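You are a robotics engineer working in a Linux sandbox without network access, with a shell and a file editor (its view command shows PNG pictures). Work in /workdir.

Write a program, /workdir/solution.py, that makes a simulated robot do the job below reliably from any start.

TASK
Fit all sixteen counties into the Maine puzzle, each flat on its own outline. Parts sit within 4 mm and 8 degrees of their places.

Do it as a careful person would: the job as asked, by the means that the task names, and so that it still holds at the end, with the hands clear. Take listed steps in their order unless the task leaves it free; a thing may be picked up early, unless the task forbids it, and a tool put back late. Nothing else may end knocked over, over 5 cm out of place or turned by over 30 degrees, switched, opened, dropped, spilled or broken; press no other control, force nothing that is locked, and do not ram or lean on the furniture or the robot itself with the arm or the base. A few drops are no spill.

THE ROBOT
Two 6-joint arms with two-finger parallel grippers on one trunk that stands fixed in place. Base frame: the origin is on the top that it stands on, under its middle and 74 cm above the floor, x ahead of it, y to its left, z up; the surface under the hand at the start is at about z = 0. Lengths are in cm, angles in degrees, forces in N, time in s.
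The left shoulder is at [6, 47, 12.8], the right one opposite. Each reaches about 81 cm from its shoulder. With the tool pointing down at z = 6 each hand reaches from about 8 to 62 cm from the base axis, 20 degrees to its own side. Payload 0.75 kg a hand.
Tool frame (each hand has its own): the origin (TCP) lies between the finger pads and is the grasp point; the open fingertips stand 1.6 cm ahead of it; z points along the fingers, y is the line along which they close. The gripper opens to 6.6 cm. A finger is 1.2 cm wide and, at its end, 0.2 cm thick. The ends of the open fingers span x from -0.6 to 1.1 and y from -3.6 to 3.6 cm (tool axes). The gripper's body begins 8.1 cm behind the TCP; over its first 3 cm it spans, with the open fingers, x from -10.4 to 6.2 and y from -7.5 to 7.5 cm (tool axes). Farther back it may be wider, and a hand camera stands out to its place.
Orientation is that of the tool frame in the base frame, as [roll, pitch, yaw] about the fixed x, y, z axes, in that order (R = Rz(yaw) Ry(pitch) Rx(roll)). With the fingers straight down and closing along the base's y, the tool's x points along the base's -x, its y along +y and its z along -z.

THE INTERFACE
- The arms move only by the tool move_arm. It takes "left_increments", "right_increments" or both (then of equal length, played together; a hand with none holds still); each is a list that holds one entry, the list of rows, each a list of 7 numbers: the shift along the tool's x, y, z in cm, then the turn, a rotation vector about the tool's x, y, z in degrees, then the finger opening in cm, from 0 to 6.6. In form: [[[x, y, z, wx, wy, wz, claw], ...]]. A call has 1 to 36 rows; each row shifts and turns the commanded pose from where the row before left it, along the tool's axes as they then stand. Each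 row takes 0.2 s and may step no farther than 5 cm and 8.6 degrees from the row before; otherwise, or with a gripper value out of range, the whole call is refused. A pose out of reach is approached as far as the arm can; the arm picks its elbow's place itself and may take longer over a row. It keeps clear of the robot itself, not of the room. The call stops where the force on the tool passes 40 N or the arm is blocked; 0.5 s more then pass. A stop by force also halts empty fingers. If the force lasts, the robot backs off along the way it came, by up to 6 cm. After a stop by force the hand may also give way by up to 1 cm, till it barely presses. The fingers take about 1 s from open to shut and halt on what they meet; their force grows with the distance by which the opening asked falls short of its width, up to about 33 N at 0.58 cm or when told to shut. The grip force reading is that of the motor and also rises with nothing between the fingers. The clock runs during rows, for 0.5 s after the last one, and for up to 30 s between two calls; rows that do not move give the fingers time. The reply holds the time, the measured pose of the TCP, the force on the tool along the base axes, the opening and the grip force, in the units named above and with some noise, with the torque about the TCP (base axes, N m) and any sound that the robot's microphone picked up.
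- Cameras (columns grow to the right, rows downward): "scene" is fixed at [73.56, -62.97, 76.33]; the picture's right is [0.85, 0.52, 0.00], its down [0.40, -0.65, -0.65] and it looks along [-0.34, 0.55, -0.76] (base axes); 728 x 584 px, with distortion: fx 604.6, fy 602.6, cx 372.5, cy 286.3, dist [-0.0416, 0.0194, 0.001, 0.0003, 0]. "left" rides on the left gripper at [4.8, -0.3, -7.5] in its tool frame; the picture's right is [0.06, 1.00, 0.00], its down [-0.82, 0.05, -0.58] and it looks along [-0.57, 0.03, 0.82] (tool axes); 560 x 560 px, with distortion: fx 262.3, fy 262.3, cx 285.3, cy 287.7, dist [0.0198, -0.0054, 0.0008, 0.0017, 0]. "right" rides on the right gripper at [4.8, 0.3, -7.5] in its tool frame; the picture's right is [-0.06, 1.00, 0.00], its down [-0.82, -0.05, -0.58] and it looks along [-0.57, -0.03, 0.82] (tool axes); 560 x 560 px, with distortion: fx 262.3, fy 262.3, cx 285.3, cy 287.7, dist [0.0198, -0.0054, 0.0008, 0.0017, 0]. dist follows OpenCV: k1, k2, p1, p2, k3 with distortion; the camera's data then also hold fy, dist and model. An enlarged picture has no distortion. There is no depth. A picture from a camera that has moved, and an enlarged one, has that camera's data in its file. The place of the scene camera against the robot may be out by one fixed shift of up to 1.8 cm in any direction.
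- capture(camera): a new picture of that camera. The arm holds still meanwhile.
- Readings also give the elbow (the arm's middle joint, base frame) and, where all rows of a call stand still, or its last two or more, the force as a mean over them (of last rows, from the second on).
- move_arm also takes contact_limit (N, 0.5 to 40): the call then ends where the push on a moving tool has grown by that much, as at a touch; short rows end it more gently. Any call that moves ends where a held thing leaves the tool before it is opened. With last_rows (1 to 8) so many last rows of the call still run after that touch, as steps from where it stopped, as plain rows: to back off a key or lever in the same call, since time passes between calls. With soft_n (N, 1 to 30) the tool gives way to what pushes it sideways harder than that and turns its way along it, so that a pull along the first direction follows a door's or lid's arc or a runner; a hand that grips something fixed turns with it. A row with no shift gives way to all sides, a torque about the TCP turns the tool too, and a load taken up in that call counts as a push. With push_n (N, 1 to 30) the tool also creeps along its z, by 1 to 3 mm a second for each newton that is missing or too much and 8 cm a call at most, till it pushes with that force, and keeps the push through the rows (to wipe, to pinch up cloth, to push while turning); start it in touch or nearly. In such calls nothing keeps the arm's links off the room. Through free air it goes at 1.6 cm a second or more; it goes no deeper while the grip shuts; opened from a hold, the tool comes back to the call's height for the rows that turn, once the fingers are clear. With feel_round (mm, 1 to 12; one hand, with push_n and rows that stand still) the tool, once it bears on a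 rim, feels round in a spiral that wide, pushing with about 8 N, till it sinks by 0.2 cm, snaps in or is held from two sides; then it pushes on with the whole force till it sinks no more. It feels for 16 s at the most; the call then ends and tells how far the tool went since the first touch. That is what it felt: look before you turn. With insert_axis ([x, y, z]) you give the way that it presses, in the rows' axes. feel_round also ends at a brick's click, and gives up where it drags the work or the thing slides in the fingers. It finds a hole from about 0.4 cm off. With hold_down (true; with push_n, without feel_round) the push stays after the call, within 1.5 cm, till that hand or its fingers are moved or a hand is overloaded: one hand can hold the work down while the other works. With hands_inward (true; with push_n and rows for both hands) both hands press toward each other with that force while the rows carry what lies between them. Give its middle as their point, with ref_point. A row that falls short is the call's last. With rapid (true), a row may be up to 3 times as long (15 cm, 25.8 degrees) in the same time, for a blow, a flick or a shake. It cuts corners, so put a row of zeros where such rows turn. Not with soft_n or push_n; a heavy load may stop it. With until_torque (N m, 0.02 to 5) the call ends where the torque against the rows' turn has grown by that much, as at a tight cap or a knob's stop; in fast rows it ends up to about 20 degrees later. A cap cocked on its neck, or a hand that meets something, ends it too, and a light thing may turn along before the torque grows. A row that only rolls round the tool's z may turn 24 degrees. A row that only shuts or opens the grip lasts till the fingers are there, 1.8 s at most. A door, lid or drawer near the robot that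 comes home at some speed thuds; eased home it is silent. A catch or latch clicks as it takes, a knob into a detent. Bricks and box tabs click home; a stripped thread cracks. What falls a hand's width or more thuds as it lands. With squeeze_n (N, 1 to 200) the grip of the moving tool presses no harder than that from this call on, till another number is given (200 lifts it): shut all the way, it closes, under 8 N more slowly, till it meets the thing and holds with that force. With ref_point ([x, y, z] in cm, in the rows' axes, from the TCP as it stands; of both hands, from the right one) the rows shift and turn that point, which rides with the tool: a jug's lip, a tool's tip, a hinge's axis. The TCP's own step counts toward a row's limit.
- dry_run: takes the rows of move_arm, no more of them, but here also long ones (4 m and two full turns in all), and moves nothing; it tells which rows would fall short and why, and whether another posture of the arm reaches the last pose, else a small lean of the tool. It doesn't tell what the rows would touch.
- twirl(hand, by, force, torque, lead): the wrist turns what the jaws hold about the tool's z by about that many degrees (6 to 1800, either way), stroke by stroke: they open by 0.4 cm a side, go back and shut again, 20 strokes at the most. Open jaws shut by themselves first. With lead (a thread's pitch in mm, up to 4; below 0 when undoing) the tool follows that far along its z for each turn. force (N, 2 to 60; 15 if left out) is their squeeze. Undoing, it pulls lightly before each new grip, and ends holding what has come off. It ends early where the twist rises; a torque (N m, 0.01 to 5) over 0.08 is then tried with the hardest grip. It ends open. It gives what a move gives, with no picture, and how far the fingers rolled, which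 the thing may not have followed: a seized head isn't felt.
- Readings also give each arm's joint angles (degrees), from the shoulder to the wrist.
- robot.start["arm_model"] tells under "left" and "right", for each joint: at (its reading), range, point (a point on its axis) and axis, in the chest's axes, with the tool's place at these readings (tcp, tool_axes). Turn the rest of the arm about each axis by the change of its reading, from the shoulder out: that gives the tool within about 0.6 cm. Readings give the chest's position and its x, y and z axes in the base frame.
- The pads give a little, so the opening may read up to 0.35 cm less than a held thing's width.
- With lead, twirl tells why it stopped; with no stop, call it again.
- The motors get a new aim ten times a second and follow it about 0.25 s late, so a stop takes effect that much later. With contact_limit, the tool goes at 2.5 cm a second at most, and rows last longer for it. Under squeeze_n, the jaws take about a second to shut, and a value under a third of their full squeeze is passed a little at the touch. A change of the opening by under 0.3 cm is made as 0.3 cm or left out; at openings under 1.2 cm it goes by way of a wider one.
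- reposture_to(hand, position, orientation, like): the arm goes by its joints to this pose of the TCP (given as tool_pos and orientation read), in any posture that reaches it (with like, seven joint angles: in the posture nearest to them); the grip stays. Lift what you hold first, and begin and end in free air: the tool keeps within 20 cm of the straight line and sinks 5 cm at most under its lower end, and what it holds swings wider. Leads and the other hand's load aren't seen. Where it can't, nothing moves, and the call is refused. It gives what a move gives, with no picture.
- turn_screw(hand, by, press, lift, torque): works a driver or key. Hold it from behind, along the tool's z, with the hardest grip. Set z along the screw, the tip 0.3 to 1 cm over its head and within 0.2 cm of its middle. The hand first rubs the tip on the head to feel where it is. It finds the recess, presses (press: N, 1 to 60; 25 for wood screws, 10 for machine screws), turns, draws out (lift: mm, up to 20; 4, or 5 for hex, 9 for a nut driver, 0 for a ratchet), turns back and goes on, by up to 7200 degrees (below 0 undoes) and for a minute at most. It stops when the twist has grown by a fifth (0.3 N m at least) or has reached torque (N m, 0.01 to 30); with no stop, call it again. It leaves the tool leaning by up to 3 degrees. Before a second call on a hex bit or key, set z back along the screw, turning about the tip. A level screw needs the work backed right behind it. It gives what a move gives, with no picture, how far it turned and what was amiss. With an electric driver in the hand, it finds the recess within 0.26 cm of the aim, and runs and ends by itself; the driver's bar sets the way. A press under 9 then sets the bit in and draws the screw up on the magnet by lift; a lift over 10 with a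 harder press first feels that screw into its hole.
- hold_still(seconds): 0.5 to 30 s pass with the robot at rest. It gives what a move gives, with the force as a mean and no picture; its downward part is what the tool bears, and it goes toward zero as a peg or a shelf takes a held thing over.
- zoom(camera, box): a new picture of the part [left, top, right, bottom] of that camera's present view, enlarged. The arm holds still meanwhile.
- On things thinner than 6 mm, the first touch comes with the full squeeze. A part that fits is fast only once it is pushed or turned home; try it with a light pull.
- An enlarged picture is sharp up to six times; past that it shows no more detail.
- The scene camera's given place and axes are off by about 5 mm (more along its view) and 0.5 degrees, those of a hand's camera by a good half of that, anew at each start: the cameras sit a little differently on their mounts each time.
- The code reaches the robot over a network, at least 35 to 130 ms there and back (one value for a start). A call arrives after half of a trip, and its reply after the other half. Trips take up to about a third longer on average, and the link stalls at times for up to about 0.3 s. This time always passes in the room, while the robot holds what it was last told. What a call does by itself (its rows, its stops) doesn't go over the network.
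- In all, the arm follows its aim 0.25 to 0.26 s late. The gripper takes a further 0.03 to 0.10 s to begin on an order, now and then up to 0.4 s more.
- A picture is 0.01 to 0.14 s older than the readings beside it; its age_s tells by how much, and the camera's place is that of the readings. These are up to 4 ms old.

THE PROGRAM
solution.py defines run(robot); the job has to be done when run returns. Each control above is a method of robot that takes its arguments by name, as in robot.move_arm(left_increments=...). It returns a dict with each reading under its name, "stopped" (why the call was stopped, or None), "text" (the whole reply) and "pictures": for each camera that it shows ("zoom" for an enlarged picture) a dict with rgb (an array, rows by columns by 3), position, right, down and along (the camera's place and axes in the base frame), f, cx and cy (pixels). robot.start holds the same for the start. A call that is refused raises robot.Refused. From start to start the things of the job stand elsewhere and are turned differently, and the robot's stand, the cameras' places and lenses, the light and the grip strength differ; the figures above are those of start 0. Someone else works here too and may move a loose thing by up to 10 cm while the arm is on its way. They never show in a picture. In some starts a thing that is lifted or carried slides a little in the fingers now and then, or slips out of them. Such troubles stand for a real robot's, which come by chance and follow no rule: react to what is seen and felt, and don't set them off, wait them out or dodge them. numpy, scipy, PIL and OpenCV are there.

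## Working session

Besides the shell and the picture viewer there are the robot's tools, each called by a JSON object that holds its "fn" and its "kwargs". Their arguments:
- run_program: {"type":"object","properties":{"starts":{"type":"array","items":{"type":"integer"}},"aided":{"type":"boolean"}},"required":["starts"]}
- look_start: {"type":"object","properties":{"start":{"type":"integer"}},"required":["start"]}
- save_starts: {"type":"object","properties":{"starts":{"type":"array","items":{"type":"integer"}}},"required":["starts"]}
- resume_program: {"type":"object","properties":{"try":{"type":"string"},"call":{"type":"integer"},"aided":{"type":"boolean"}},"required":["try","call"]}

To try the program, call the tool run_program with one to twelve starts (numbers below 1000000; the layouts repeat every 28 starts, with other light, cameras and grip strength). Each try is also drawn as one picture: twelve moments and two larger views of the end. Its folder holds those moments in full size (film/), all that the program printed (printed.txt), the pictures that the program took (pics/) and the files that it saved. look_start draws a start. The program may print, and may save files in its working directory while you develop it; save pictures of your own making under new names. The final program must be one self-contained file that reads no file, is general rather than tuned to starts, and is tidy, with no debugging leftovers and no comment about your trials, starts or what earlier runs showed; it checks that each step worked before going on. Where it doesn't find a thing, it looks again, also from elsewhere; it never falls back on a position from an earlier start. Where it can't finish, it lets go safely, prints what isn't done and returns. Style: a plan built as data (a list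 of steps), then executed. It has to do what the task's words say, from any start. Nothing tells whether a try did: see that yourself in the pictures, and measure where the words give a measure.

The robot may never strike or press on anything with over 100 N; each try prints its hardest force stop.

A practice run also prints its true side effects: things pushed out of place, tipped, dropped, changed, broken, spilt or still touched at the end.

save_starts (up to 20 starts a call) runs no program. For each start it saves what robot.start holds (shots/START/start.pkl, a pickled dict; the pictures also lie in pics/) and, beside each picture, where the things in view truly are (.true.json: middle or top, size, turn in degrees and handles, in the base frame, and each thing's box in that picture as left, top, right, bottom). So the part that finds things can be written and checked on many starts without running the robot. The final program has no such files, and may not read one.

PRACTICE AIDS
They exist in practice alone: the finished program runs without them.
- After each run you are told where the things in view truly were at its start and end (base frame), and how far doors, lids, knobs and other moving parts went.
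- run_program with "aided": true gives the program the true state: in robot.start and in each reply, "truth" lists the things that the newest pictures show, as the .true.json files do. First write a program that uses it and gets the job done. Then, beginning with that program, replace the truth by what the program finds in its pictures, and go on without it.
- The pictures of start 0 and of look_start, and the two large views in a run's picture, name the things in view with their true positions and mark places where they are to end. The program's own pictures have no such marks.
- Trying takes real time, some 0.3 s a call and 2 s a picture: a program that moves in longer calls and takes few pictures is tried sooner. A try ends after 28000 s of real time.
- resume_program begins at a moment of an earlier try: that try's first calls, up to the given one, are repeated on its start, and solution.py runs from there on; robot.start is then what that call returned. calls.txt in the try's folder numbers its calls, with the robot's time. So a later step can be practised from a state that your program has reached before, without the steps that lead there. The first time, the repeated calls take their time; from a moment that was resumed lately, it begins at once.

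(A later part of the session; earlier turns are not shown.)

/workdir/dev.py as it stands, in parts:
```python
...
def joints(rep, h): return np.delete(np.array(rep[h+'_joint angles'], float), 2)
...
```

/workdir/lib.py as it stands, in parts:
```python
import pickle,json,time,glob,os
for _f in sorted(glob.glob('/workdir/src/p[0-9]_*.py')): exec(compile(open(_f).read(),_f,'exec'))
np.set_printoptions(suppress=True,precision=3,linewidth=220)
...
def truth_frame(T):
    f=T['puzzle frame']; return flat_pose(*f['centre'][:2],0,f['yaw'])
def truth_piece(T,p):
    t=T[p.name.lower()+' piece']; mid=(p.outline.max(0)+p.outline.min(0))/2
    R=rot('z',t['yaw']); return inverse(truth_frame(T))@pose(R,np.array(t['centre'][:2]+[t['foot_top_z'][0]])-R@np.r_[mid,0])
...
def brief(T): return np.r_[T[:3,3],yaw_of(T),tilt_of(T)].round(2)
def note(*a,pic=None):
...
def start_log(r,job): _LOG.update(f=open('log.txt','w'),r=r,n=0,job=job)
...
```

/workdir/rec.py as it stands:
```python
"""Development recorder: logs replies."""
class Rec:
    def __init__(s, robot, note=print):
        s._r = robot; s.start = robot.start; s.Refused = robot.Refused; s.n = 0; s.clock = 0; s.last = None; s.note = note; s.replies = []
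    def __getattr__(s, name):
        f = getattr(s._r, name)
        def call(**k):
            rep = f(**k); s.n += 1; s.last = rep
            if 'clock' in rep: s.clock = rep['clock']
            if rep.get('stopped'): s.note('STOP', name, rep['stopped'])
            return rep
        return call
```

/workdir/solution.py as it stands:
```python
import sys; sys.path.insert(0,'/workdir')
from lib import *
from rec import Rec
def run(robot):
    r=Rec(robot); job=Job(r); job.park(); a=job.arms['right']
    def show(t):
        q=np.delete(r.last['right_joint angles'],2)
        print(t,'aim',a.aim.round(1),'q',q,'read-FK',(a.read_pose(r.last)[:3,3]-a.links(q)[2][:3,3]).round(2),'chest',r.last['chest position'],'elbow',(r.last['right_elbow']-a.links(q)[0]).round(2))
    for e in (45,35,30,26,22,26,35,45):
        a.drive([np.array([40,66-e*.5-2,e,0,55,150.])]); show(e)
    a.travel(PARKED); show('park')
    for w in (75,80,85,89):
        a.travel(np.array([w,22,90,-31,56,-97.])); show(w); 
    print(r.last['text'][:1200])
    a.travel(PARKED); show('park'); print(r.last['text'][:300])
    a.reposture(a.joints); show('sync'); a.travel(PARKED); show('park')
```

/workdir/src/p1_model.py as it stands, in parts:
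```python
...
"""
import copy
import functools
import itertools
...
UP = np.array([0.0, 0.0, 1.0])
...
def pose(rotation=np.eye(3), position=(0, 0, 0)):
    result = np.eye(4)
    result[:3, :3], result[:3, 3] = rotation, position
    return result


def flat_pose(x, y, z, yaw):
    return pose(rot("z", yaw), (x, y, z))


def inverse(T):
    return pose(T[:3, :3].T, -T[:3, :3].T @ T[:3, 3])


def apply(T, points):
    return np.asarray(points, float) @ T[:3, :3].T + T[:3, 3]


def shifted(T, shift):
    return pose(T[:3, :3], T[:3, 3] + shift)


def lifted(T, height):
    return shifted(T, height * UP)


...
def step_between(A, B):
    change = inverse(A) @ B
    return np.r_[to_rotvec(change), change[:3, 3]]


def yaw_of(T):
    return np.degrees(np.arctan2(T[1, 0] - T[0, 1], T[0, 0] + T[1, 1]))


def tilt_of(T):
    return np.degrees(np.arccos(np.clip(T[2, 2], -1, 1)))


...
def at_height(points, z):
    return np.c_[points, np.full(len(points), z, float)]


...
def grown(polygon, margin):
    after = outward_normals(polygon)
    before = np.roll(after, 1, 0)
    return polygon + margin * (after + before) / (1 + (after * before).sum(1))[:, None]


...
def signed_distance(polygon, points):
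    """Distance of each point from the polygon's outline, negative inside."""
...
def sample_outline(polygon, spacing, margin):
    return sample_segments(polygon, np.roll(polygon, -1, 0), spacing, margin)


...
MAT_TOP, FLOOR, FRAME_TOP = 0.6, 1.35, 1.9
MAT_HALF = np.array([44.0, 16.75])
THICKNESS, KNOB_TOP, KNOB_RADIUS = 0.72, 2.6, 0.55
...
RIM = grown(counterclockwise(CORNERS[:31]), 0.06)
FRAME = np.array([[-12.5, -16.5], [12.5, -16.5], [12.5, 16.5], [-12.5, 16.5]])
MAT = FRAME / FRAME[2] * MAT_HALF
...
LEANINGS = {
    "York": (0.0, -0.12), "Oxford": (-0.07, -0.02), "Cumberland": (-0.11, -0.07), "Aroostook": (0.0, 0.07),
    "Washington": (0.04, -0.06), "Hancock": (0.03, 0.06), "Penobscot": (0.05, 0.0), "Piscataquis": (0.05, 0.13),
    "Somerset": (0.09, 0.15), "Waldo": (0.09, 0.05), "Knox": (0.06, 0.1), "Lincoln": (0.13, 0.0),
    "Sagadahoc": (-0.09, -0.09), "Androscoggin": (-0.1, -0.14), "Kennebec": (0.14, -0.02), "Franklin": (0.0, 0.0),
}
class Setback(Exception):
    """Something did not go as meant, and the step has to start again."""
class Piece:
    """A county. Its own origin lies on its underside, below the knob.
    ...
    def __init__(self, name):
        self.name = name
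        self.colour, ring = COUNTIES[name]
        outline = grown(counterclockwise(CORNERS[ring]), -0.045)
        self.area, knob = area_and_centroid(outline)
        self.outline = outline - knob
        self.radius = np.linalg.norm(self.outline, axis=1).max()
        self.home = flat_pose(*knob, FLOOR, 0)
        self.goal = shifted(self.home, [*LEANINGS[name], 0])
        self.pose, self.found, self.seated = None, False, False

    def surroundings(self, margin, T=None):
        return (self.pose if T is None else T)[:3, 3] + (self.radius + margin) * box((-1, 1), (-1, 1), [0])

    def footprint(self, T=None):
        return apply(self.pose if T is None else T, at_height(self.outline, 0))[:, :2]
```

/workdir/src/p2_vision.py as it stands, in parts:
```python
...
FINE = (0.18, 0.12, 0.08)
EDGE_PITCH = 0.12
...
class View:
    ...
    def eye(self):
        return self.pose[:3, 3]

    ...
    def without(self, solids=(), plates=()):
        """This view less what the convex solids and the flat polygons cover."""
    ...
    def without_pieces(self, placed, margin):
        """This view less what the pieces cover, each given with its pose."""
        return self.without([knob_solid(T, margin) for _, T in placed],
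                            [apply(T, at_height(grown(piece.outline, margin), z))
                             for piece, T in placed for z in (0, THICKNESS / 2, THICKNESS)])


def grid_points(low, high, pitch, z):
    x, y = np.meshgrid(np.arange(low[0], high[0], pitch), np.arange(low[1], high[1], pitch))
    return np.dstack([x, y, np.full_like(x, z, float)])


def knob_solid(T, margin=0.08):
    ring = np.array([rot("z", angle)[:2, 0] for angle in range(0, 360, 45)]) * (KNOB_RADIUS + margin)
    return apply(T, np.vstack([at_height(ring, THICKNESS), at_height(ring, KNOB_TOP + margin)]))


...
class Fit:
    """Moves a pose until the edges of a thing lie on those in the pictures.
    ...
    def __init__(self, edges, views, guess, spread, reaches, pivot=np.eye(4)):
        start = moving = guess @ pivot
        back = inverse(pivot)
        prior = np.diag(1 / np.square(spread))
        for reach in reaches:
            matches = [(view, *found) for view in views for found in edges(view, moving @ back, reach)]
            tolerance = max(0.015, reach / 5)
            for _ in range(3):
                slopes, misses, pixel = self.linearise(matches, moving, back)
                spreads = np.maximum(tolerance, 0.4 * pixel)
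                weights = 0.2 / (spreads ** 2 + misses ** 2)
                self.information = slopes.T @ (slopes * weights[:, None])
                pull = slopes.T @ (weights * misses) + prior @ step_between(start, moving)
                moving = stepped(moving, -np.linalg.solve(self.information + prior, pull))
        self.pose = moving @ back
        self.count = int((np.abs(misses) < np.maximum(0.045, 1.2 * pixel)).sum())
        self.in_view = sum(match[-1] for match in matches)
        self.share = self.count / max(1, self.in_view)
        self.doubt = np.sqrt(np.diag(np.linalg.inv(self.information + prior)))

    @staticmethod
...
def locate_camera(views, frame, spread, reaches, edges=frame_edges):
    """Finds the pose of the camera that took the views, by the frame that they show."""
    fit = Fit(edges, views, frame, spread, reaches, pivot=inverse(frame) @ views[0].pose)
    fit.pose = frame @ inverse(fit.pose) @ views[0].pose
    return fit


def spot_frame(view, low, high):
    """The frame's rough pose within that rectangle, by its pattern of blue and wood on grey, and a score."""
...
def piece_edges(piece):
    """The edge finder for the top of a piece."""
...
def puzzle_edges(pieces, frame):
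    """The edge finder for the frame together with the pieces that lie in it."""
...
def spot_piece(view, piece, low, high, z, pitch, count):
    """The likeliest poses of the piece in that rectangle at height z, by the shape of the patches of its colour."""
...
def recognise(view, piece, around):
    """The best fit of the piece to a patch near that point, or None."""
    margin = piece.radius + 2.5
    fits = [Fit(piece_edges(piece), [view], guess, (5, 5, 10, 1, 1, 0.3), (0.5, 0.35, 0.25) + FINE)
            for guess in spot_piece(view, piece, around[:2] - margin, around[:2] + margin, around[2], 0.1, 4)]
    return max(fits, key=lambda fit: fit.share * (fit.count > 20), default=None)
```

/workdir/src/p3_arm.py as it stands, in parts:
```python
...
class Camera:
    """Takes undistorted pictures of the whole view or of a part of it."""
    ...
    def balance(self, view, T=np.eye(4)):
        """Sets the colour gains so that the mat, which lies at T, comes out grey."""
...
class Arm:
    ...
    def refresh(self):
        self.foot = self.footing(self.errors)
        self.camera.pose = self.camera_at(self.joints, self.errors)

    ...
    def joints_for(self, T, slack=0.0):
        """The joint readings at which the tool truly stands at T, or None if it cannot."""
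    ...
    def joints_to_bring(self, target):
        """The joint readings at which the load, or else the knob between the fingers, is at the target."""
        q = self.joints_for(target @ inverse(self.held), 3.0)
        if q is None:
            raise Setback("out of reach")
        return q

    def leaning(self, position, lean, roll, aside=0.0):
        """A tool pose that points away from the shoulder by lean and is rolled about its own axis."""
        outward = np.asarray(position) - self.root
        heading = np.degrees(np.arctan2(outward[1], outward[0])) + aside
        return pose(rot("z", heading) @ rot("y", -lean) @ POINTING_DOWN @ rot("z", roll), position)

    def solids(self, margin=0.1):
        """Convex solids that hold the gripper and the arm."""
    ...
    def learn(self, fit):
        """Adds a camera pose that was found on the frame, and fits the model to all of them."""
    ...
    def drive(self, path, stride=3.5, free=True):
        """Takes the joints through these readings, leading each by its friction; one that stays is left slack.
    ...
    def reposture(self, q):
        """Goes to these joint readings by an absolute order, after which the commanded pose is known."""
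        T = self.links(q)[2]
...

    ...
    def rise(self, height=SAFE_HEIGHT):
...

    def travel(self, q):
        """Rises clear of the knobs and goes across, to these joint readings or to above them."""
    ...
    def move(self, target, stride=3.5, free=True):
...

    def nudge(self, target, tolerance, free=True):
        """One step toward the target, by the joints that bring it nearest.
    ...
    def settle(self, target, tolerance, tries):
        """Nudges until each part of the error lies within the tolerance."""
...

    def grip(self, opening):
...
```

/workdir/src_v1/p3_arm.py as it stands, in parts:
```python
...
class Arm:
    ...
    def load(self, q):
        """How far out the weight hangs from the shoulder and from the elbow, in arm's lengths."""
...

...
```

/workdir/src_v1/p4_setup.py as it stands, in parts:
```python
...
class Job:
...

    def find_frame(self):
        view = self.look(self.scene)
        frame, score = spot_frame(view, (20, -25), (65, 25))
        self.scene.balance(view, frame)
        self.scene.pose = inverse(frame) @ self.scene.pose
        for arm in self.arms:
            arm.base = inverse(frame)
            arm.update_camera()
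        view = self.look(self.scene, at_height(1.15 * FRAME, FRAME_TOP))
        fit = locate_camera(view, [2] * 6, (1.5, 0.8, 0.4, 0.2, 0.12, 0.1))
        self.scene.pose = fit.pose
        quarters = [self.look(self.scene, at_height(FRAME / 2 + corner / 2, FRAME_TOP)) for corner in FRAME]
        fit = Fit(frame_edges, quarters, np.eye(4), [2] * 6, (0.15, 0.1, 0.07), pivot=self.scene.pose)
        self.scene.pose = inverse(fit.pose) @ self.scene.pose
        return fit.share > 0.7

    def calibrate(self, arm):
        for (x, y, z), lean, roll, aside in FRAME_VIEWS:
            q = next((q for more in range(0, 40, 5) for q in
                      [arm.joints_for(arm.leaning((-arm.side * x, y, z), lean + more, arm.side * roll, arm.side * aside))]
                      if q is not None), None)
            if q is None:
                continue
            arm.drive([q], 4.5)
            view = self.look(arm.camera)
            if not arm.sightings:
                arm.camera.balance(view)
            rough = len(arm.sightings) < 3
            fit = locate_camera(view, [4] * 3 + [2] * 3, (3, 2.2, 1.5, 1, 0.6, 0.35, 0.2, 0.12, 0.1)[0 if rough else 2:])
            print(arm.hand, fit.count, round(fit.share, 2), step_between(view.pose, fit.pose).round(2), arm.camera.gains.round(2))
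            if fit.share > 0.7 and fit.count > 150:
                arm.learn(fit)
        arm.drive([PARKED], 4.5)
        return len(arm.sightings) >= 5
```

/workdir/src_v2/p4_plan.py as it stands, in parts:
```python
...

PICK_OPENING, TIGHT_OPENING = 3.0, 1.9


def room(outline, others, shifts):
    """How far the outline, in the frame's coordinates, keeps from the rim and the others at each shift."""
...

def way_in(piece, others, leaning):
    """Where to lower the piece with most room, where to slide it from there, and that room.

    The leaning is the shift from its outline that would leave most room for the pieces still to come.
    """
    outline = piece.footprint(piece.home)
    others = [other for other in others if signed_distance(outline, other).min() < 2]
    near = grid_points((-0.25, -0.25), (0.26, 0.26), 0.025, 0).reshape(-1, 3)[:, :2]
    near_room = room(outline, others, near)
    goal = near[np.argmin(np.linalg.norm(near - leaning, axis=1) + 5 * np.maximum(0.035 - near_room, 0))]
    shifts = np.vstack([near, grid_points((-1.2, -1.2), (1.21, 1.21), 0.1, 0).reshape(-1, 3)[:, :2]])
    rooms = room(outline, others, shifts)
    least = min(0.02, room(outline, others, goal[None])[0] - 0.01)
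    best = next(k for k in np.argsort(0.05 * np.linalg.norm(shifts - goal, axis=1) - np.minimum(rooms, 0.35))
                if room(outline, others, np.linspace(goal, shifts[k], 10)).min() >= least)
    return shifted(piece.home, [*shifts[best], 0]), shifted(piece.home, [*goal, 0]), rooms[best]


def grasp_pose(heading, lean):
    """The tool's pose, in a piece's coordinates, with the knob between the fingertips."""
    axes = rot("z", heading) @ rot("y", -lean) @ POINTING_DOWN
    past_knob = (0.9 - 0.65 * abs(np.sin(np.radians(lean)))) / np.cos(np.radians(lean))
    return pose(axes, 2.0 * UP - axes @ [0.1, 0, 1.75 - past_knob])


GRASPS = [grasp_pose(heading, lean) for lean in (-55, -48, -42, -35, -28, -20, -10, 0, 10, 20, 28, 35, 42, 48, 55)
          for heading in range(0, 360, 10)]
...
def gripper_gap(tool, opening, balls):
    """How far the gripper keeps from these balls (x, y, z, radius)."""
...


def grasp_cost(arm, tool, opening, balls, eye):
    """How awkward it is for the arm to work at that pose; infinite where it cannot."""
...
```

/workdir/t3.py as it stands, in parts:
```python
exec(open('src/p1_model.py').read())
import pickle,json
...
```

```bash
cd /workdir && python - <<'EOF'
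p='src/p4_plan.py'
s=open(p).read()
i=s.index('def way_in'); j=s.index('def grasp_pose')
s=s[:i]+'''def way_in(piece, others):
    """Where to lower the piece between the others so that it can slide on to its goal, and the room it has there."""
    outline = piece.footprint(piece.goal)
    others = [other for other in others if signed_distance(outline, other).min() < 2]
    shifts = np.vstack([grid_points((-size, -size), (1.01 * size, 1.01 * size), size / 10, 0).reshape(-1, 3)[:, :2]
                        for size in (0.25, 1.0)])
    rooms = room(outline, others, shifts)
    least = min(0.02, room(outline, others, np.zeros((1, 2)))[0]) - 0.02
    best = next(k for k in np.argsort(0.06 * np.linalg.norm(shifts, axis=1) - np.minimum(rooms, 0.28))
                if room(outline, others, np.linspace((0, 0), shifts[k], 10)).min() >= least)
    return shifted(piece.goal, [*shifts[best], 0]), rooms[best]


'''+s[j:]
open(p,'w').write(s)
EOF
cat > src/p5_job.py <<'EOF'


# ------------------------------------------------------------------------------------------ the work area

PARKED = np.array([62.0, -35.0, 125.0, 0.0, 75.0, 0.0])
# Where a hand looks at the frame from: place (x toward its own side), lean, roll, heading of the lean.
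FRAME_VIEWS = [((2, 10, 15), 15, 0, 0), ((6, 6, 10), 20, 80, 25), ((-4, 9, 9), 25, 160, 0), ((2, -3, 9), 35, 150, -20),
               ((8, 0, 8), 5, -80, 0), ((3, 4, 8), 30, -155, 35), ((-1, 12, 7), 5, -30, 0), ((20, 6, 16), 15, 20, 0)]
LOOKOUTS = np.array([(25, 0, 80, 0, 85, 0), (48, 10, 68, 0, 85, 0), (0, 5, 75, 0, 85, 0), (55, -25, 105, 0, 100, 90)])
TABLE = np.array([-62.0, -30.0]), np.array([62.0, 48.0])
WHOLE_FRAME = at_height(1.15 * FRAME, FRAME_TOP)


class Workplace:
    """What lies where, and the ways of finding that out."""

    def __init__(self, robot):
        self.scene = Camera(robot, "scene")
        self.arms = {hand: Arm(robot, hand) for hand in ("right", "left")}
        self.pieces = {name: Piece(name) for name in LEANINGS}
        self.frame = np.eye(4)

    def others(self, piece=None):
        return [other for other in self.pieces.values() if other is not piece and other.pose is not None]

    def near(self, piece, T, margin):
        return [other for other in self.others(piece)
                if np.linalg.norm(other.pose[:2, 3] - T[:2, 3]) < piece.radius + other.radius + margin]

    def loads(self):
        return [arm.load for arm in self.arms.values() if arm.load]

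    def in_frame(self, piece):
        return inverse(self.frame) @ piece.pose

    def height_over_floor(self, piece):
        """How far the highest point of the piece's underside lies over the floor of the frame."""
        return apply(piece.pose, at_height(piece.outline, 0))[:, 2].max() - FLOOR

    def lies_in_recess(self, piece):
        return (piece.found and piece not in self.loads() and self.height_over_floor(piece) < 0.3
                and signed_distance(RIM, self.in_frame(piece)[:3, 3]) < 0)

    def is_seated(self, piece):
        error = step_between(piece.home, self.in_frame(piece))
        return self.lies_in_recess(piece) and np.linalg.norm(error[3:5]) < 0.31 and abs(error[2]) < 5

    def ground(self, points):
        """The height on which a piece would lie at each point."""
        local = apply(inverse(self.frame), points)
        return np.select([signed_distance(RIM, local) < 0, signed_distance(FRAME, local) < 0,
                          signed_distance(MAT, points) < 0], [FLOOR, FRAME_TOP, MAT_TOP], 0.0)

    def make_way(self, arm=None):
        for other in self.arms.values():
            if other is not arm and np.abs(other.joints - PARKED).max() > 8:
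                other.travel(PARKED)

    # Views.

    def look(self, camera, points=None):
        """A view less what the arms cover."""
        view = camera.look(points)
        return view.without([solid for arm in self.arms.values()
                             for solid in (arm.solids()[:2] if camera is arm.camera else arm.solids(0.2))])

    def view_of(self, piece, view, T):
        """The view less the knobs of the pieces near T and less what a hand holds, other than this piece."""
        knobs = [knob_solid(other.pose) for other in self.near(piece, T, 4) if other.found]
        return view.without(knobs).without_pieces([(load, load.pose) for load in self.loads() if load is not piece], 0.2)

    def fit_piece(self, piece, views, spread, reaches):
        views = [self.view_of(piece, view, piece.pose) for view in views]
        return Fit(piece_edges(piece), views, piece.pose, spread, reaches)

    def refit_flat(self, piece, views):
        """Refines the pose of a piece that lies in the recess; tells whether it is seen there."""
        piece.pose = flat_pose(*piece.pose[:2, 3], FLOOR, yaw_of(piece.pose))
        fit = self.fit_piece(piece, views, (0.001, 0.001, 1.5, 0.12, 0.12, 0.001), (0.25,) + FINE)
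        note('      flat', piece.name, fit.count, round(fit.share, 2), step_between(piece.pose, fit.pose)[2:5], step_between(self.frame @ piece.goal, fit.pose)[2:5]) if np.abs(step_between(piece.pose, fit.pose)[3:5]).max() > .04 or (fit.share < .65 and fit.in_view > 25) else 0  #D
        if fit.good(0.65, 25):
            piece.pose = fit.pose
        return fit.good(0.65, 25)

    # The frame.

    def move_frame(self, T):
        """Notes the frame's new pose; what lies in it goes along."""
        for piece in filter(self.lies_in_recess, self.others()):
            piece.pose = T @ self.in_frame(piece)
        self.frame = T

    def fit_frame(self, view, guess, reaches):
        placed = [(piece, guess @ self.in_frame(piece) if self.lies_in_recess(piece) else piece.pose)
                  for piece in self.others() if piece.found]
        return Fit(frame_edges, [view.without_pieces(placed, 0.15)], guess, (0.001, 0.001, 3, 1, 1, 0.001), reaches)

    def track_frame(self):
        """Finds the frame again with the scene camera."""
        fit = self.fit_frame(self.look(self.scene, apply(self.frame, WHOLE_FRAME)), self.frame, (0.6, 0.3, 0.15, 0.1))
        if not fit.good(0.6, 60):
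            rough, _ = spot_frame(self.look(self.scene), self.frame[:2, 3] - 15, self.frame[:2, 3] + 15)
            view = self.look(self.scene, apply(rough, WHOLE_FRAME))
            fit = self.fit_frame(view, rough, (1.5, 0.8, 0.4, 0.2, 0.12, 0.1))
        note('track', fit.count, round(fit.share, 2), step_between(self.frame, fit.pose)[2:5])  #D
        if not fit.good(0.6, 60):
            self.make_way() if not self.loads() else None
            raise Setback("the frame is not seen")
        self.move_frame(fit.pose)

    # The pieces.

    def identify(self, piece, camera, around, least=25):
        """Looks closely near that point; tells whether the piece is there, on the ground or on other pieces."""
        T = pose(position=[*around[:2], self.ground(around)])
        view = self.view_of(piece, self.look(camera, piece.surroundings(2, T)), T)
        for height in (0, THICKNESS, 2 * THICKNESS)[:1 if camera is self.scene else 3]:
            fit = recognise(view, piece, T[:3, 3] + height * UP)
            note('identify', piece.name, camera.name, fit and (fit.count, round(fit.share, 2), brief(fit.pose)), pic=(view, [(piece, fit.pose)] if fit else []))  #D
            if fit and fit.good(0.68, least):
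                piece.pose, piece.found = fit.pose, True
                return True
        return False

    def search(self, camera, pieces):
        """Seeks the pieces in all that the camera shows, the large ones first; returns those not found."""
        view = self.look(camera)
        for piece in sorted(pieces, key=lambda piece: -piece.area):
            known = [(other, other.pose) for other in self.others() if other.found and other.colour == piece.colour]
            least = 0.4 * len(sample_outline(piece.outline, EDGE_PITCH, 0.1)[0])
            for guess in spot_piece(view.without_pieces(known, 0.1), piece, *TABLE, MAT_TOP, 0.2, 3):
                if self.identify(piece, camera, guess[:3, 3], least):
                    break
        return [piece for piece in pieces if not piece.found]

    def find(self, pieces):
        """Seeks the pieces with the scene camera, then from above with the hands' cameras; tells if all are found."""
        self.make_way()
        self.track_frame()
        missing = self.search(self.scene, pieces)
        for lookout, arm in itertools.product(LOOKOUTS, self.arms.values()):
            if missing:
                self.make_way(arm)
                arm.order = WIDE_OPEN
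                arm.travel(np.float64(lookout))
                missing = self.search(arm.camera, missing)
        return not missing

    def resight(self, arm, piece, spread, reaches):
        """Refines the piece's pose with the hand's camera; tells whether it is seen there."""
        view = self.look(arm.camera, piece.surroundings(1))
        fit = self.fit_piece(piece, [view], spread, reaches)
        note('resight', piece.name, fit.count, round(fit.share, 2), step_between(piece.pose, fit.pose), pic=(view, [(piece, fit.pose)]))  #D
        if fit.good(0.55, 20):
            piece.pose = fit.pose
        return fit.good(0.55, 20)

    def inspect(self, arm, piece):
        """Measures a piece over the puzzle and those beside it, with the scene camera and the hand's camera."""
        wide = self.look(self.scene, piece.surroundings(4))
        fit = self.fit_frame(wide, self.frame, FINE)
        note('frame', fit.count, round(fit.share, 2), step_between(self.frame, fit.pose)[2:5])  #D
        if fit.good(0.7, 100):
            self.move_frame(fit.pose)
        elif fit.in_view > 30 and fit.share < 0.5:
            self.track_frame()
        beside = list(filter(self.lies_in_recess, self.near(piece, piece.pose, 4)))
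        for other in beside:
            self.refit_flat(other, [wide])

        close = self.look(arm.camera)
        doubt = 0.12 + 0.06 * max(0, 36 - arm.joints[2])
        fit = locate_camera([close.without_pieces([(piece, piece.pose)], 0.25)], self.frame, [0.2] * 3 + [doubt] * 3,
                            (2 * doubt + 0.1, doubt + 0.12) + FINE, puzzle_edges(beside, self.frame))
        note('camera', fit.count, round(fit.share, 2), step_between(close.pose, fit.pose), 'elbow', round(arm.joints[2]))  #D
        if fit.good(0.55, 25):
            if arm.load:
                piece.pose = fit.pose @ inverse(close.pose) @ piece.pose
            close.pose = fit.pose

        for views, reaches in itertools.product(([close, wide], [close]), ((0.3,), (0.9, 0.6, 0.3))):
            fit = self.fit_piece(piece, views, (2, 2, 3, 0.2, 0.2, 0.2), reaches + FINE)
            note('piece', len(views), fit.count, round(fit.share, 2), 'vs goal', step_between(self.frame @ piece.goal, fit.pose), 'change', step_between(piece.pose, fit.pose), pic=(close, [(piece, fit.pose)]))  #D
            if fit.good(0.6, 20):
                break
        else:
            note(pic=(wide, [(piece, fit.pose)]))  #D
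            raise Setback(f"{piece.name} is not where it should be")
        note(pic=(wide, [(piece, fit.pose)]))  #D
        piece.pose = fit.pose
        if arm.load:
            arm.held = inverse(arm.tool) @ piece.pose

    # Grasps and free places.

    def obstacles(self, piece):
        """Balls for the knobs and corners of the other pieces, the frame's edge, the arms' feet and the trunk."""
        balls = [[*point, 0] for point in apply(self.frame, at_height(sample_outline(FRAME, 1.0, 0)[0], FRAME_TOP))]
        for other in self.others(piece):
            balls += [[*apply(other.pose, z * UP), 0.6] for z in (1.3, 2.2)]
            balls += [[*corner, 0] for corner in apply(other.pose, at_height(other.outline, THICKNESS))]
        for arm in self.arms.values():
            balls += [[*(arm.root - depth * UP), 7.5] for depth in (0, 5, 10)]
        balls += [[*apply(arm.base, z * UP), 10.0] for z in range(0, 31, 5)]
        return np.array(balls)

    def costs(self, arm, piece, T, opening, grasps=GRASPS):
        balls = self.obstacles(piece)
        return np.array([grasp_cost(arm, T @ grasp, opening, balls, self.scene.pose[:3, 3]) for grasp in grasps])

    def free_places(self, piece, arms):
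        """Level poses for the piece, apart from the others, those first that are handy for these arms."""
        spots = grid_points((-42, -12), (43, 37), 3, 0).reshape(-1, 3)
        ahead = apply(inverse(arms[0].base), spots)[:, 0]
        spots = spots[(ahead > 24) & (spots[:, 1] > -MAT_HALF[1])]
        strain = sum((np.linalg.norm((spots - arm.root)[:, :2], axis=1) - 42) ** 2 for arm in arms)
        for spot in spots[np.argsort(strain)]:
            others = [other.footprint() for other in self.near(piece, pose(position=spot), 2)]
            for yaw in range(0, 360, 30):
                T = flat_pose(*spot[:2], self.ground(spot), yaw)
                outline = piece.footprint(T)
                levels = self.ground(at_height(sample_outline(grown(outline, 0.7), 1.0, 0)[0], 0))
                if np.all(levels == T[2, 3]) and all(
                        min(signed_distance(outline, other).min(), signed_distance(other, outline).min()) > 1.8
                        for other in others):
                    yield T

    def choose(self, piece):
        """An arm, a grasp and, if it cannot well take the piece straight home, a place to set it down on the way."""
        arms = list(self.arms.values())
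        picks = {arm: 0.4 * self.costs(arm, piece, piece.pose, TIGHT_OPENING + 0.4) for arm in arms}
        puts = {arm: self.costs(arm, piece, self.frame @ piece.goal, TIGHT_OPENING) for arm in arms}
        options = [((picks[arm] + puts[arm]).min(), arm, (picks[arm] + puts[arm]).argmin(), None) for arm in arms]
        first, second = (min(arms, key=lambda arm: costs[arm].min()) for costs in (picks, puts))
        detour = 2.5
        if min(option[0] for option in options) > picks[first].min() + puts[second].min() + detour:
            firsts, seconds = np.argsort(picks[first])[:30:3], np.argsort(puts[second])[:30:3]
            for T in itertools.islice(self.free_places(piece, (first, second)), 100):
                there, back = (costs[arm][best] + 0.4 * self.costs(arm, piece, T, PICK_OPENING, [GRASPS[k] for k in best])
                               for arm, costs, best in ((first, picks, firsts), (second, puts, seconds)))
                options.append((there.min() + back.min() + detour, first, firsts[there.argmin()], T))
        cost, arm, index, place = min(options, key=lambda option: option[0])
        note('=====', piece.name, arm.hand, 'lean', round(tilt_of(GRASPS[index] @ pose(POINTING_DOWN))), 'cost', round(cost, 1), place is not None and brief(place))  #D
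        if not np.isfinite(cost):
            piece.found = False
            raise Setback(f"no hand can take {piece.name} where it lies")
        return arm, GRASPS[index], place

    def way_in(self, piece, moved=None):
        """The way in between the others as they lie, or as they would with one of them moved to its goal."""
        return way_in(piece, [other.footprint(other.goal if other is moved else self.in_frame(other))
                              for other in self.others(piece) if other.found])
EOF
cat > src/p6_job.py <<'EOF'


# ------------------------------------------------------------------------------------------------ the job

class Job(Workplace):
    """The steps of the plan. Each tells whether it worked, or raises a Setback."""

    # Setting up.

    def park(self):
        for arm in self.arms.values():
            arm.order = WIDE_OPEN
            arm.travel(PARKED) if arm.aim_known else arm.reposture(PARKED)
        return all(np.abs(arm.joints - PARKED).max() < 8 for arm in self.arms.values())

    def find_frame(self):
        """Finds the frame, takes it for the world's origin and places the scene camera against it."""
        view = self.look(self.scene)
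        ahead = apply(self.arms["right"].base, (42, 0, 0))[:2]
        frame, _ = spot_frame(view, ahead - 25, ahead + 25)
        self.scene.balance(view, frame)
        self.scene.pose = inverse(frame) @ self.scene.pose
        for arm in self.arms.values():
            arm.base = inverse(frame) @ arm.base
            arm.refresh()
        given = self.scene.pose
        view = self.look(self.scene, WHOLE_FRAME)
        self.scene.pose = locate_camera([view], self.frame, [2] * 6, (1.5, 0.8, 0.4, 0.2, 0.12, 0.1)).pose
        quarters = [self.look(self.scene, at_height(FRAME / 2 + corner / 2, FRAME_TOP)) for corner in FRAME]
        fit = locate_camera(quarters, self.frame, [2] * 6, (0.15, 0.1, 0.07))
        self.scene.pose = fit.pose if fit.good(0.7, 200) else given
        return fit.good(0.7, 200)

    def calibrate(self, hand):
        """Looks at the frame from several sides to learn where the hand truly is."""
        arm = self.arms[hand]
        self.make_way(arm)
        for (x, y, z), lean, roll, aside in FRAME_VIEWS:
            place = apply(self.frame, (-arm.side * x, y, z))
            poses = (arm.leaning(place, lean + more, arm.side * roll, arm.side * aside) for more in range(0, 40, 5))
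            q = next((q for q in map(arm.joints_for, poses) if q is not None), None)
            if q is None:
                continue
            arm.travel(q)
            view = self.look(arm.camera)
            if not self.track_frame():
                continue
            if not arm.sightings:
                arm.camera.balance(view)
            reaches = (3, 2.2, 1.5, 1, 0.6, 0.35, 0.2, 0.12, 0.1)[0 if len(arm.sightings) < 3 else 2:]
            fit = locate_camera([view], self.frame, [4] * 3 + [2] * 3, reaches)
            note('calib', hand, fit.count, round(fit.share, 2), step_between(view.pose, fit.pose))  #D
            if fit.good(0.7, 150):
                view.pose = fit.pose
                arm.camera.balance(view)
                arm.learn(fit)
        return len(arm.sightings) >= 5

    def survey(self):
        return self.find([piece for piece in self.pieces.values() if not piece.found])

    # Handling.

    def pick(self, arm, piece, grasp):
        """Takes the piece by its knob."""
        self.make_way(arm)
        balls = self.obstacles(piece)
        arm.order = next((opening for opening in (PICK_OPENING, 2.6, 2.2)
                          if gripper_gap(piece.pose @ grasp, opening, balls) > 0.4), TIGHT_OPENING)
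        arm.held, expected = inverse(grasp), piece.pose
        arm.travel(arm.joints_to_bring(piece.pose))
        piece.found = piece.seated = False
        if not self.identify(piece, arm.camera, piece.pose[:3, 3]):
            raise Setback(f"{piece.name} is gone")
        if np.abs(step_between(expected, piece.pose) / (15, 15, 20, 2, 2, 2)).max() > 1:
            raise Setback(f"{piece.name} lies otherwise than it did")
        arm.move(lifted(piece.pose, 1.8))
        arm.settle(lifted(piece.pose, 1.8), (3, 3, 4, 0.2, 0.2, 0.5), 4)
        if not self.resight(arm, piece, (3, 3, 5, 0.4, 0.4, 0.3), (0.4, 0.25) + FINE):
            raise Setback(f"{piece.name} is not seen between the fingers")
        arm.move(piece.pose, 0.6)
        arm.settle(piece.pose, (2, 2, 4, 0.15, 0.12, 0.17), 5)
        note('at grasp', arm.error(piece.pose))  #D
        arm.grip(0.0)
        note('width', arm.width)  #D
        if not EMPTY_WIDTH < arm.width < 1.5:
            raise Setback(f"the fingers missed the knob of {piece.name}")
        arm.load, arm.held, arm.taken_at = piece, inverse(arm.tool) @ piece.pose, arm.joints
        arm.held[1, 3] = inverse(grasp)[1, 3]
        piece.pose = arm.tool @ arm.held

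    def carry(self, arm, target):
        """Takes the load to above the target and measures how it sits in the hand there."""
        arm.travel(arm.joints_to_bring(target))
        if any(self.resight(arm, arm.load, (3, 3, 5, 0.2, 0.2, 0.2), reaches + FINE)
               for reaches in ((0.5, 0.3), (1.2, 0.8, 0.5, 0.3))):
            arm.held = inverse(arm.tool) @ arm.load.pose

    def release(self, arm):
        """Opens the fingers a little and rises clear of the knobs."""
        arm.load = None
        arm.grip(TIGHT_OPENING)
        arm.rise()

    def set_down(self, arm, place):
        self.carry(arm, place)
        arm.move(lifted(place, 0.6))
        arm.settle(lifted(place, 0.6), (2, 2, 5, 0.3, 0.3, 0.3), 3)
        arm.move(place, 0.4, free=False)
        self.release(arm)

    def free_hands(self):
        """Puts back what a hand still holds where it was taken from."""
        for arm in self.arms.values():
            if arm.load:
                arm.travel(arm.taken_at)
                with contextlib.suppress(Setback):
                    arm.drive([arm.taken_at], 0.5, free=False)
            if arm.order < TIGHT_OPENING:
                self.release(arm)
        return True

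    def lower(self, arm, piece):
        """Sinks the piece into the recess where it has most room."""
        self.carry(arm, self.frame @ self.way_in(piece)[0])
        self.track_frame()
        tilt = np.degrees(0.12 / piece.radius)
        for _ in range(3):
            above = self.frame @ lifted(self.way_in(piece)[0], 1.15)
            arm.move(above)
            arm.settle(above, (tilt, tilt, 1.0, 0.15, 0.15, 0.25), 4)
            self.inspect(arm, piece)
            entry, space = self.way_in(piece)
            note('way in', entry[:2, 3] - piece.goal[:2, 3], round(space, 2))  #D
            slack = np.clip(0.4 * space, 0.04, 0.1)
            tolerance = (tilt, tilt, np.degrees(0.7 * slack / piece.radius), slack, slack, 0.15)
            arm.settle(self.frame @ lifted(entry, 0.95), tolerance, 10)
            note('hover', arm.error(self.frame @ lifted(entry, 0.95)))  #D
            arm.move(self.frame @ lifted(entry, HOVER), 0.3, free=False)
            for _ in range(3):
                sunk = self.frame @ lifted(entry, HOVER)
                for _ in range(3):
                    note('lowered', arm.error(sunk))  #D
                    if arm.error(sunk)[5] < -0.15:
                        arm.nudge(sunk, tolerance, free=False)
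                self.inspect(arm, piece)
                if self.height_over_floor(piece) < 0.45:
                    return
                arm.nudge(sunk, tolerance, free=False)
        raise Setback(f"{piece.name} does not go in")

    def slide(self, arm, piece):
        """Slides the piece to its goal, just over the floor; loose neighbours give way to it."""
        tilt = np.degrees(0.12 / piece.radius)
        tolerance = np.array([tilt, tilt, np.degrees(0.05 / piece.radius), 0.04, 0.04, 0.1])
        for _ in range(2):
            target = self.frame @ lifted(piece.goal, HOVER)
            if np.all(np.abs(arm.error(target)) < 1.5 * tolerance):
                break
            arm.settle(target, tolerance, 5)
            self.inspect(arm, piece)

    def place(self, piece):
        """Brings the piece to its goal, by way of a free place if need be; tells whether it lies there."""
        if not piece.found and not self.find([piece]):
            return False
        for _ in range(3):
            arm, grasp, stopover = self.choose(piece)
            error = step_between(piece.goal, self.in_frame(piece))
            nearly_there = self.lies_in_recess(piece) and np.linalg.norm(error[3:5]) < 0.8 and abs(error[2]) < 8
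            self.pick(arm, piece, grasp)
            if stopover is not None:
                self.set_down(arm, stopover)
                continue
            self.inspect(arm, piece) if nearly_there and not piece.slid else self.lower(arm, piece)
            piece.slid = nearly_there and not piece.slid
            self.slide(arm, piece)
            self.release(arm)
            self.inspect(arm, piece)
            piece.seated = self.is_seated(piece)
            break
        return piece.seated

    def make_room(self, piece):
        """Sets right the neighbours that narrow the piece's place most."""
        for _ in range(2):
            space = self.way_in(piece)[1]
            if space > 0.06:
                return
            gains = {other: self.way_in(piece, other)[1] - space
                     for other in self.near(piece, self.frame @ piece.home, 0.5)}
            note('room', round(space, 3), {other.name: round(gain, 3) for other, gain in gains.items() if gain > .003})  #D
            other = max(gains, key=gains.get, default=None)
            if other is None or gains[other] < 0.012:
                return
            self.place(other)

    def fit(self, name):
        piece = self.pieces[name]
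        if not piece.seated:
            self.make_room(piece)
            self.place(piece)
        return piece.seated

    def review(self):
        """Looks the whole puzzle over, and marks the pieces that are not in their places after all."""
        self.make_way()
        self.track_frame()
        for piece in self.pieces.values():
            if piece.seated:
                seen = self.refit_flat(piece, [self.look(self.scene, piece.surroundings(1))])
                piece.seated = seen and self.is_seated(piece)
                note('review', piece.name, seen, piece.seated, step_between(piece.home, self.in_frame(piece))[2:5])  #D
        return True


FITTING = [("fit", name) for name in LEANINGS]
PLAN = [("park",), ("find_frame",), ("calibrate", "right"), ("calibrate", "left"), ("survey",),
        *FITTING, ("review",), *FITTING, ("review",), *FITTING, ("park",)]
ESSENTIAL = {"find_frame", "calibrate"}
TRIES = 4


def carry_out(robot, job, step, arguments):
    """Tries a step until it works, each time with empty hands; tells whether it did."""
    for _ in range(TRIES):
        try:
            if job.free_hands() and getattr(job, step)(*arguments):
                return True
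        except (Setback, robot.Refused) as trouble:
            print(f"{' '.join([step, *arguments])}: {trouble}")
            note('SETBACK', step, *arguments, trouble)  #D
    return False


def run(robot):
    job = Job(robot)
    start_log(robot, job)  #D
    for step, *arguments in PLAN:
        done = carry_out(robot, job, step, arguments)
        note('STEP', step, *arguments, done, round(robot.clock))  #D
        if not done and step in ESSENTIAL:
            print(f"Stopped: the step {step} does not work.")
            break
    left_out = [piece.name for piece in job.pieces.values() if not piece.seated]
    print("Not in place: " + ", ".join(left_out) if left_out else "All sixteen counties are in place.")
EOF
python - <<'EOF'
def sub(path, old, new, count=1):
    s=open(path).read()
    assert s.count(old)>=1, (path, old)
    open(path,'w').write(s.replace(old,new,count))
import os; os.chdir('/workdir'); os.rename('src/p5_job.py','src/p5_place.py')
sub('src/p1_model.py','import copy\n','import contextlib\nimport copy\n')
sub('src/p1_model.py','self.pose, self.found, self.seated = None, False, False','self.pose, self.found, self.seated, self.slid = None, False, False, False')
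sub('src/p2_vision.py','''        self.doubt = np.sqrt(np.diag(np.linalg.inv(self.information + prior)))
''','''
    def good(self, share, count):
        return self.share > share and self.count >= count
''')
sub('src/p4_plan.py','PICK_OPENING, TIGHT_OPENING = 3.0, 1.9\n','PICK_OPENING, TIGHT_OPENING = 3.0, 1.9\nHOVER = 0.1\n')
sub('src/p5_place.py','''        """Finds the frame again with the scene camera."""''','''        """Finds the frame again with the scene camera; tells whether it does."""''')
sub('src/p5_place.py','''        if not fit.good(0.6, 60):
            self.make_way() if not self.loads() else None
            raise Setback("the frame is not seen")
        self.move_frame(fit.pose)
''','''        if fit.good(0.6, 60):
            self.move_frame(fit.pose)
        return fit.good(0.6, 60)
''')
sub('src/p6_job.py','''        self.track_frame()
        tilt =''','''        if not self.track_frame():
            raise Setback("the frame is not seen")
        tilt =''')
EOF
cat > dev_solution.py <<'EOF'
import sys; sys.path.insert(0,'/workdir')
import lib
from rec import Rec
def run(robot):
    lib.run(Rec(robot,lib.note))
EOF
cat > t13.py <<'EOF'
from lib import *
import lib,sys
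class R: pass
def setup(st):
    r=R(); r.start=pickle.load(open(f'shots/{st}/start.pkl','rb')); job=Job(r)
    T={t['name']:t for c in ('scene','left','right') for t in json.load(open(f'shots/{st}/pics/000_{c}.true.json'))['things']}
    F=truth_frame(T); job.scene.pose=inverse(F)@job.scene.pose
    for a in job.arms.values(): a.base=inverse(F); a.refresh()
    for p in job.pieces.values():
        if p.name.lower()+' piece' in T: p.pose=truth_piece(T,p); p.found=True
    return job,F
if __name__=='__main__':
  for st in map(int,sys.argv[1:]):
    job,F=setup(st); out=[]; t=time.time()
    for n,p in job.pieces.items():
        s=n[:4]+':'
        if p.pose is None: p.pose=p.goal; p.found=True; continue
        for k in range(3):
            try: a,g,spot=job.choose(p)
            except Setback: s+='NONE'; break
            q=a.joints_for((p.goal if spot is None else spot)@g)
            s+=f'{a.hand[0]}{tilt_of(g@pose(POINTING_DOWN)):.0f}/{q[2]:.0f}'
            if spot is None: break
            p.pose=spot; s+=f'>({spot[0,3]:.0f},{spot[1,3]:.0f},{spot[2,3]:.1f})'
        if st==0: print(n,job.way_in(p)[0][:2,3]-p.goal[:2,3],job.way_in(p)[1])
        p.pose=p.goal
        if '>' in s or 'NONE' in s or q[2]<38: out.append(s)
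    print(st,F[:2,3],f'{time.time()-t:.0f}s',' '.join(out),flush=True)
EOF
(OMP_NUM_THREADS=1 python t13.py $(seq 0 13) > /tmp/a.txt 2>&1 & OMP_NUM_THREADS=1 python t13.py $(seq 14 27) > /tmp/b.txt 2>&1; wait); cat /tmp/a.txt /tmp/b.txt
```

```text
York [0.2 0.7] 0.30010744347184354
Oxford [ 0.9 -0.1] 0.276540286926694
Cumberland [0.5 0.6] 0.3030769230769067
Aroostook [-0.1 -1. ] 0.17810111890321134
Washington [-0.1   0.05] 0.11940858488373336
Hancock [-0.9  1. ] 0.294083316319526
Penobscot [-0.8 -0.2] 0.17003675626193432
Piscataquis [-0.15  -0.125] 0.13740724001722224
Somerset [-0.2 -1. ] 0.23739999999999742
Waldo [-0.5 -0.7] 0.28841210428971636
Lincoln [-1.   0.1] 0.2890443975578189
Sagadahoc [0.075 0.25 ] 0.2188684636551897
Androscoggin [0.3 1. ] 0.2554690303349395
Kennebec [-0.175  0.05 ] 0.1942903187656123
Franklin [ 0.05 -0.05] 0.16829552145073157
0 [43.4  2.9] 7s York:l10/65>(3,9,1.4)r28/57 Linc:l20/35
1 [39.5  7. ] 6s Wash:r20/61>(-3,0,1.4)l10/93
2 [49.5  7. ] 7s York:l10/83>(0,24,0.0)r42/42 Wash:r0/80>(-9,24,0.0)l10/67 Linc:l20/116>(33,3,0.6)l28/42 Saga:r0/89>(-12,24,0.0)l35/42
3 [44.5  2. ] 7s York:l20/86>(0,9,1.4)r28/55 Andr:r20/102>(-18,12,0.6)r20/54
4 [49.5  7. ] 7s York:l10/83>(0,24,0.0)r42/42 Wash:r0/80>(-9,24,0.0)l10/68 Linc:l28/35 Saga:r0/89>(-12,24,0.0)l35/42 Kenn:r10/77>(-12,24,0.0)l28/51
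5 [49.4 -2.3] 6s York:l10/81>(6,21,0.0)r28/45 Oxfo:l0/84>(6,24,0.0)r20/62 Linc:l20/89>(6,21,0.0)r35/42
6 [49.9  7.9] 6s York:l10/82>(-6,24,0.0)r42/35 Cumb:r42/37 Wash:r0/77>(-9,24,0.0)l10/68 Saga:r0/86>(-12,24,0.0)l35/43 Andr:r35/36
7 [44.5  2. ] 6s York:l10/76>(3,9,1.4)r28/55 Linc:l20/59>(-9,12,1.9)r35/44
8 [35.2  2.8] 4s 
9 [48.5  7.3] 7s York:l10/89>(-3,21,0.0)r42/46 Wash:r0/81>(-9,24,0.0)l10/71 Linc:l20/106>(27,3,0.6)l20/32 Saga:r42/35
10 [39.5 -3. ] 10s York:l10/77>(3,9,1.4)r10/58 Linc:l10/107>(15,12,0.6)r20/60
11 [49.5  7. ] 9s York:l20/71>(-3,21,0.0)r42/42 Wash:r10/82>(-6,24,0.0)l10/67 Saga:r10/83>(-6,24,0.0)l35/42 Andr:r35/93>(-6,21,0.0)l35/49
12 [34.5  2. ] 5s 
13 [49.5  7. ] 6s York:l10/82>(-6,21,0.0)r42/42 Wash:r0/85>(-12,21,0.0)l20/73 Linc:l28/35 Saga:r42/30
14 [49.5  7. ] 7s York:l20/71>(0,24,0.0)r42/42 Wash:r0/76>(-9,21,0.0)l10/66 Linc:l20/116>(3,24,0.0)l28/42 Saga:r42/30
15 [44.5  2. ] 6s York:l10/69>(0,9,1.4)r28/55
16 [49.1  1.5] 6s York:l10/84>(6,24,0.0)r35/48 Oxfo:l0/87>(3,24,0.0)r20/54 Linc:l20/68>(3,21,0.0)r42/42
17 [49.5  7. ] 6s York:l10/78>(-6,24,0.0)r42/42 Wash:r0/80>(-9,24,0.0)l10/67 Saga:r42/30
18 [49.5  7. ] 7s York:l10/88>(-6,24,0.0)r42/42 Wash:r0/80>(-9,24,0.0)l10/68 Saga:r0/89>(-12,24,0.0)l35/42 Kenn:r20/78>(-12,24,0.0)l28/51
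19 [49.9  7.5] 8s York:l20/73>(0,24,0.0)r42/34 Wash:r0/79>(-9,24,0.0)l10/68 Saga:r0/88>(-12,24,0.0)l35/43 Andr:r28/85>(-9,24,0.0)l35/49 Kenn:r10/84>(-9,24,0.0)l28/51
20 [49.8 -3.7] 7s York:l20/88>(3,21,0.0)r28/47 Oxfo:l10/84>(6,21,0.0)r20/66 Linc:l20/89>(3,21,0.0)r35/45 Kenn:r10/103>(-21,9,0.6)r20/47
21 [48.9  6.4] 8s York:l10/82>(0,21,0.0)r42/45 Wash:r10/79>(-6,21,0.0)l10/69 Linc:l20/81>(27,3,0.6)l28/44 Saga:r42/37 Kenn:r10/77>(-3,24,0.0)l28/52
22 [46.7  7.9] 7s Wash:r0/79>(-9,21,0.0)l10/79 Linc:l10/98>(21,3,0.6)l20/46 Andr:r35/104>(-15,21,0.0)l28/51
23 [43.4  2.5] 6s York:l10/75>(0,9,1.4)r28/55 Linc:l20/36
24 [33.7  2.2] 8s Wash:r20/73>(0,-3,1.4)l10/85
25 [50.1  2.2] 9s York:l20/78>(3,21,0.0)r35/42 Oxfo:l10/82>(3,24,0.0)r20/48 Wash:r0/80>(-6,21,0.0)l20/68 Wald:l0/103>(9,24,0.0)l28/45 Linc:l20/78>(3,21,0.0)r42/46 Kenn:r20/109>(-24,12,0.6)r35/54
26 [39.8  1.4] 5s 
27 [49.5  7. ] 6s York:l10/85>(0,24,0.0)r42/42 Cumb:r28/90>(-3,21,0.0)l42/46 Wash:r0/80>(-9,24,0.0)l10/68 Saga:r42/30
```

```bash
cd /workdir && cp dev_solution.py solution.py && cat > digest.py <<'EOF'
import sys,re,glob
for pat in sys.argv[1:]:
  for d in sorted(glob.glob(f'runs/{pat}*')):
    try: L=open(f'{d}/log.txt').read().splitlines()
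    except OSError: continue
    out=[]; n=0; last=0
    for l in L:
        if '=====' in l: n+=1
        if 'STOP' in l or 'SETBACK' in l or 'BIAS' in l or '] room' in l: out.append('\n    '+l[:170]+'\n  ')
        m=re.match(r'\[(\d+)\] STEP (\w+) (?:(\w+) )?(True|False) (\d+)',l)
        if m and (int(m[1])>last or m[4]=='False'):
            out.append(f"{m[3][:4] if m[2]=='fit' else m[2][:4]}{'' if m[4]=='True' else ':FAIL'}{'x%d'%n if n>1 else ''}+{int(m[1])-last}"); n=0; last=int(m[1])
    print(d[5:],' '.join(out),'total',last)
EOF
```

```text
(no output)
```

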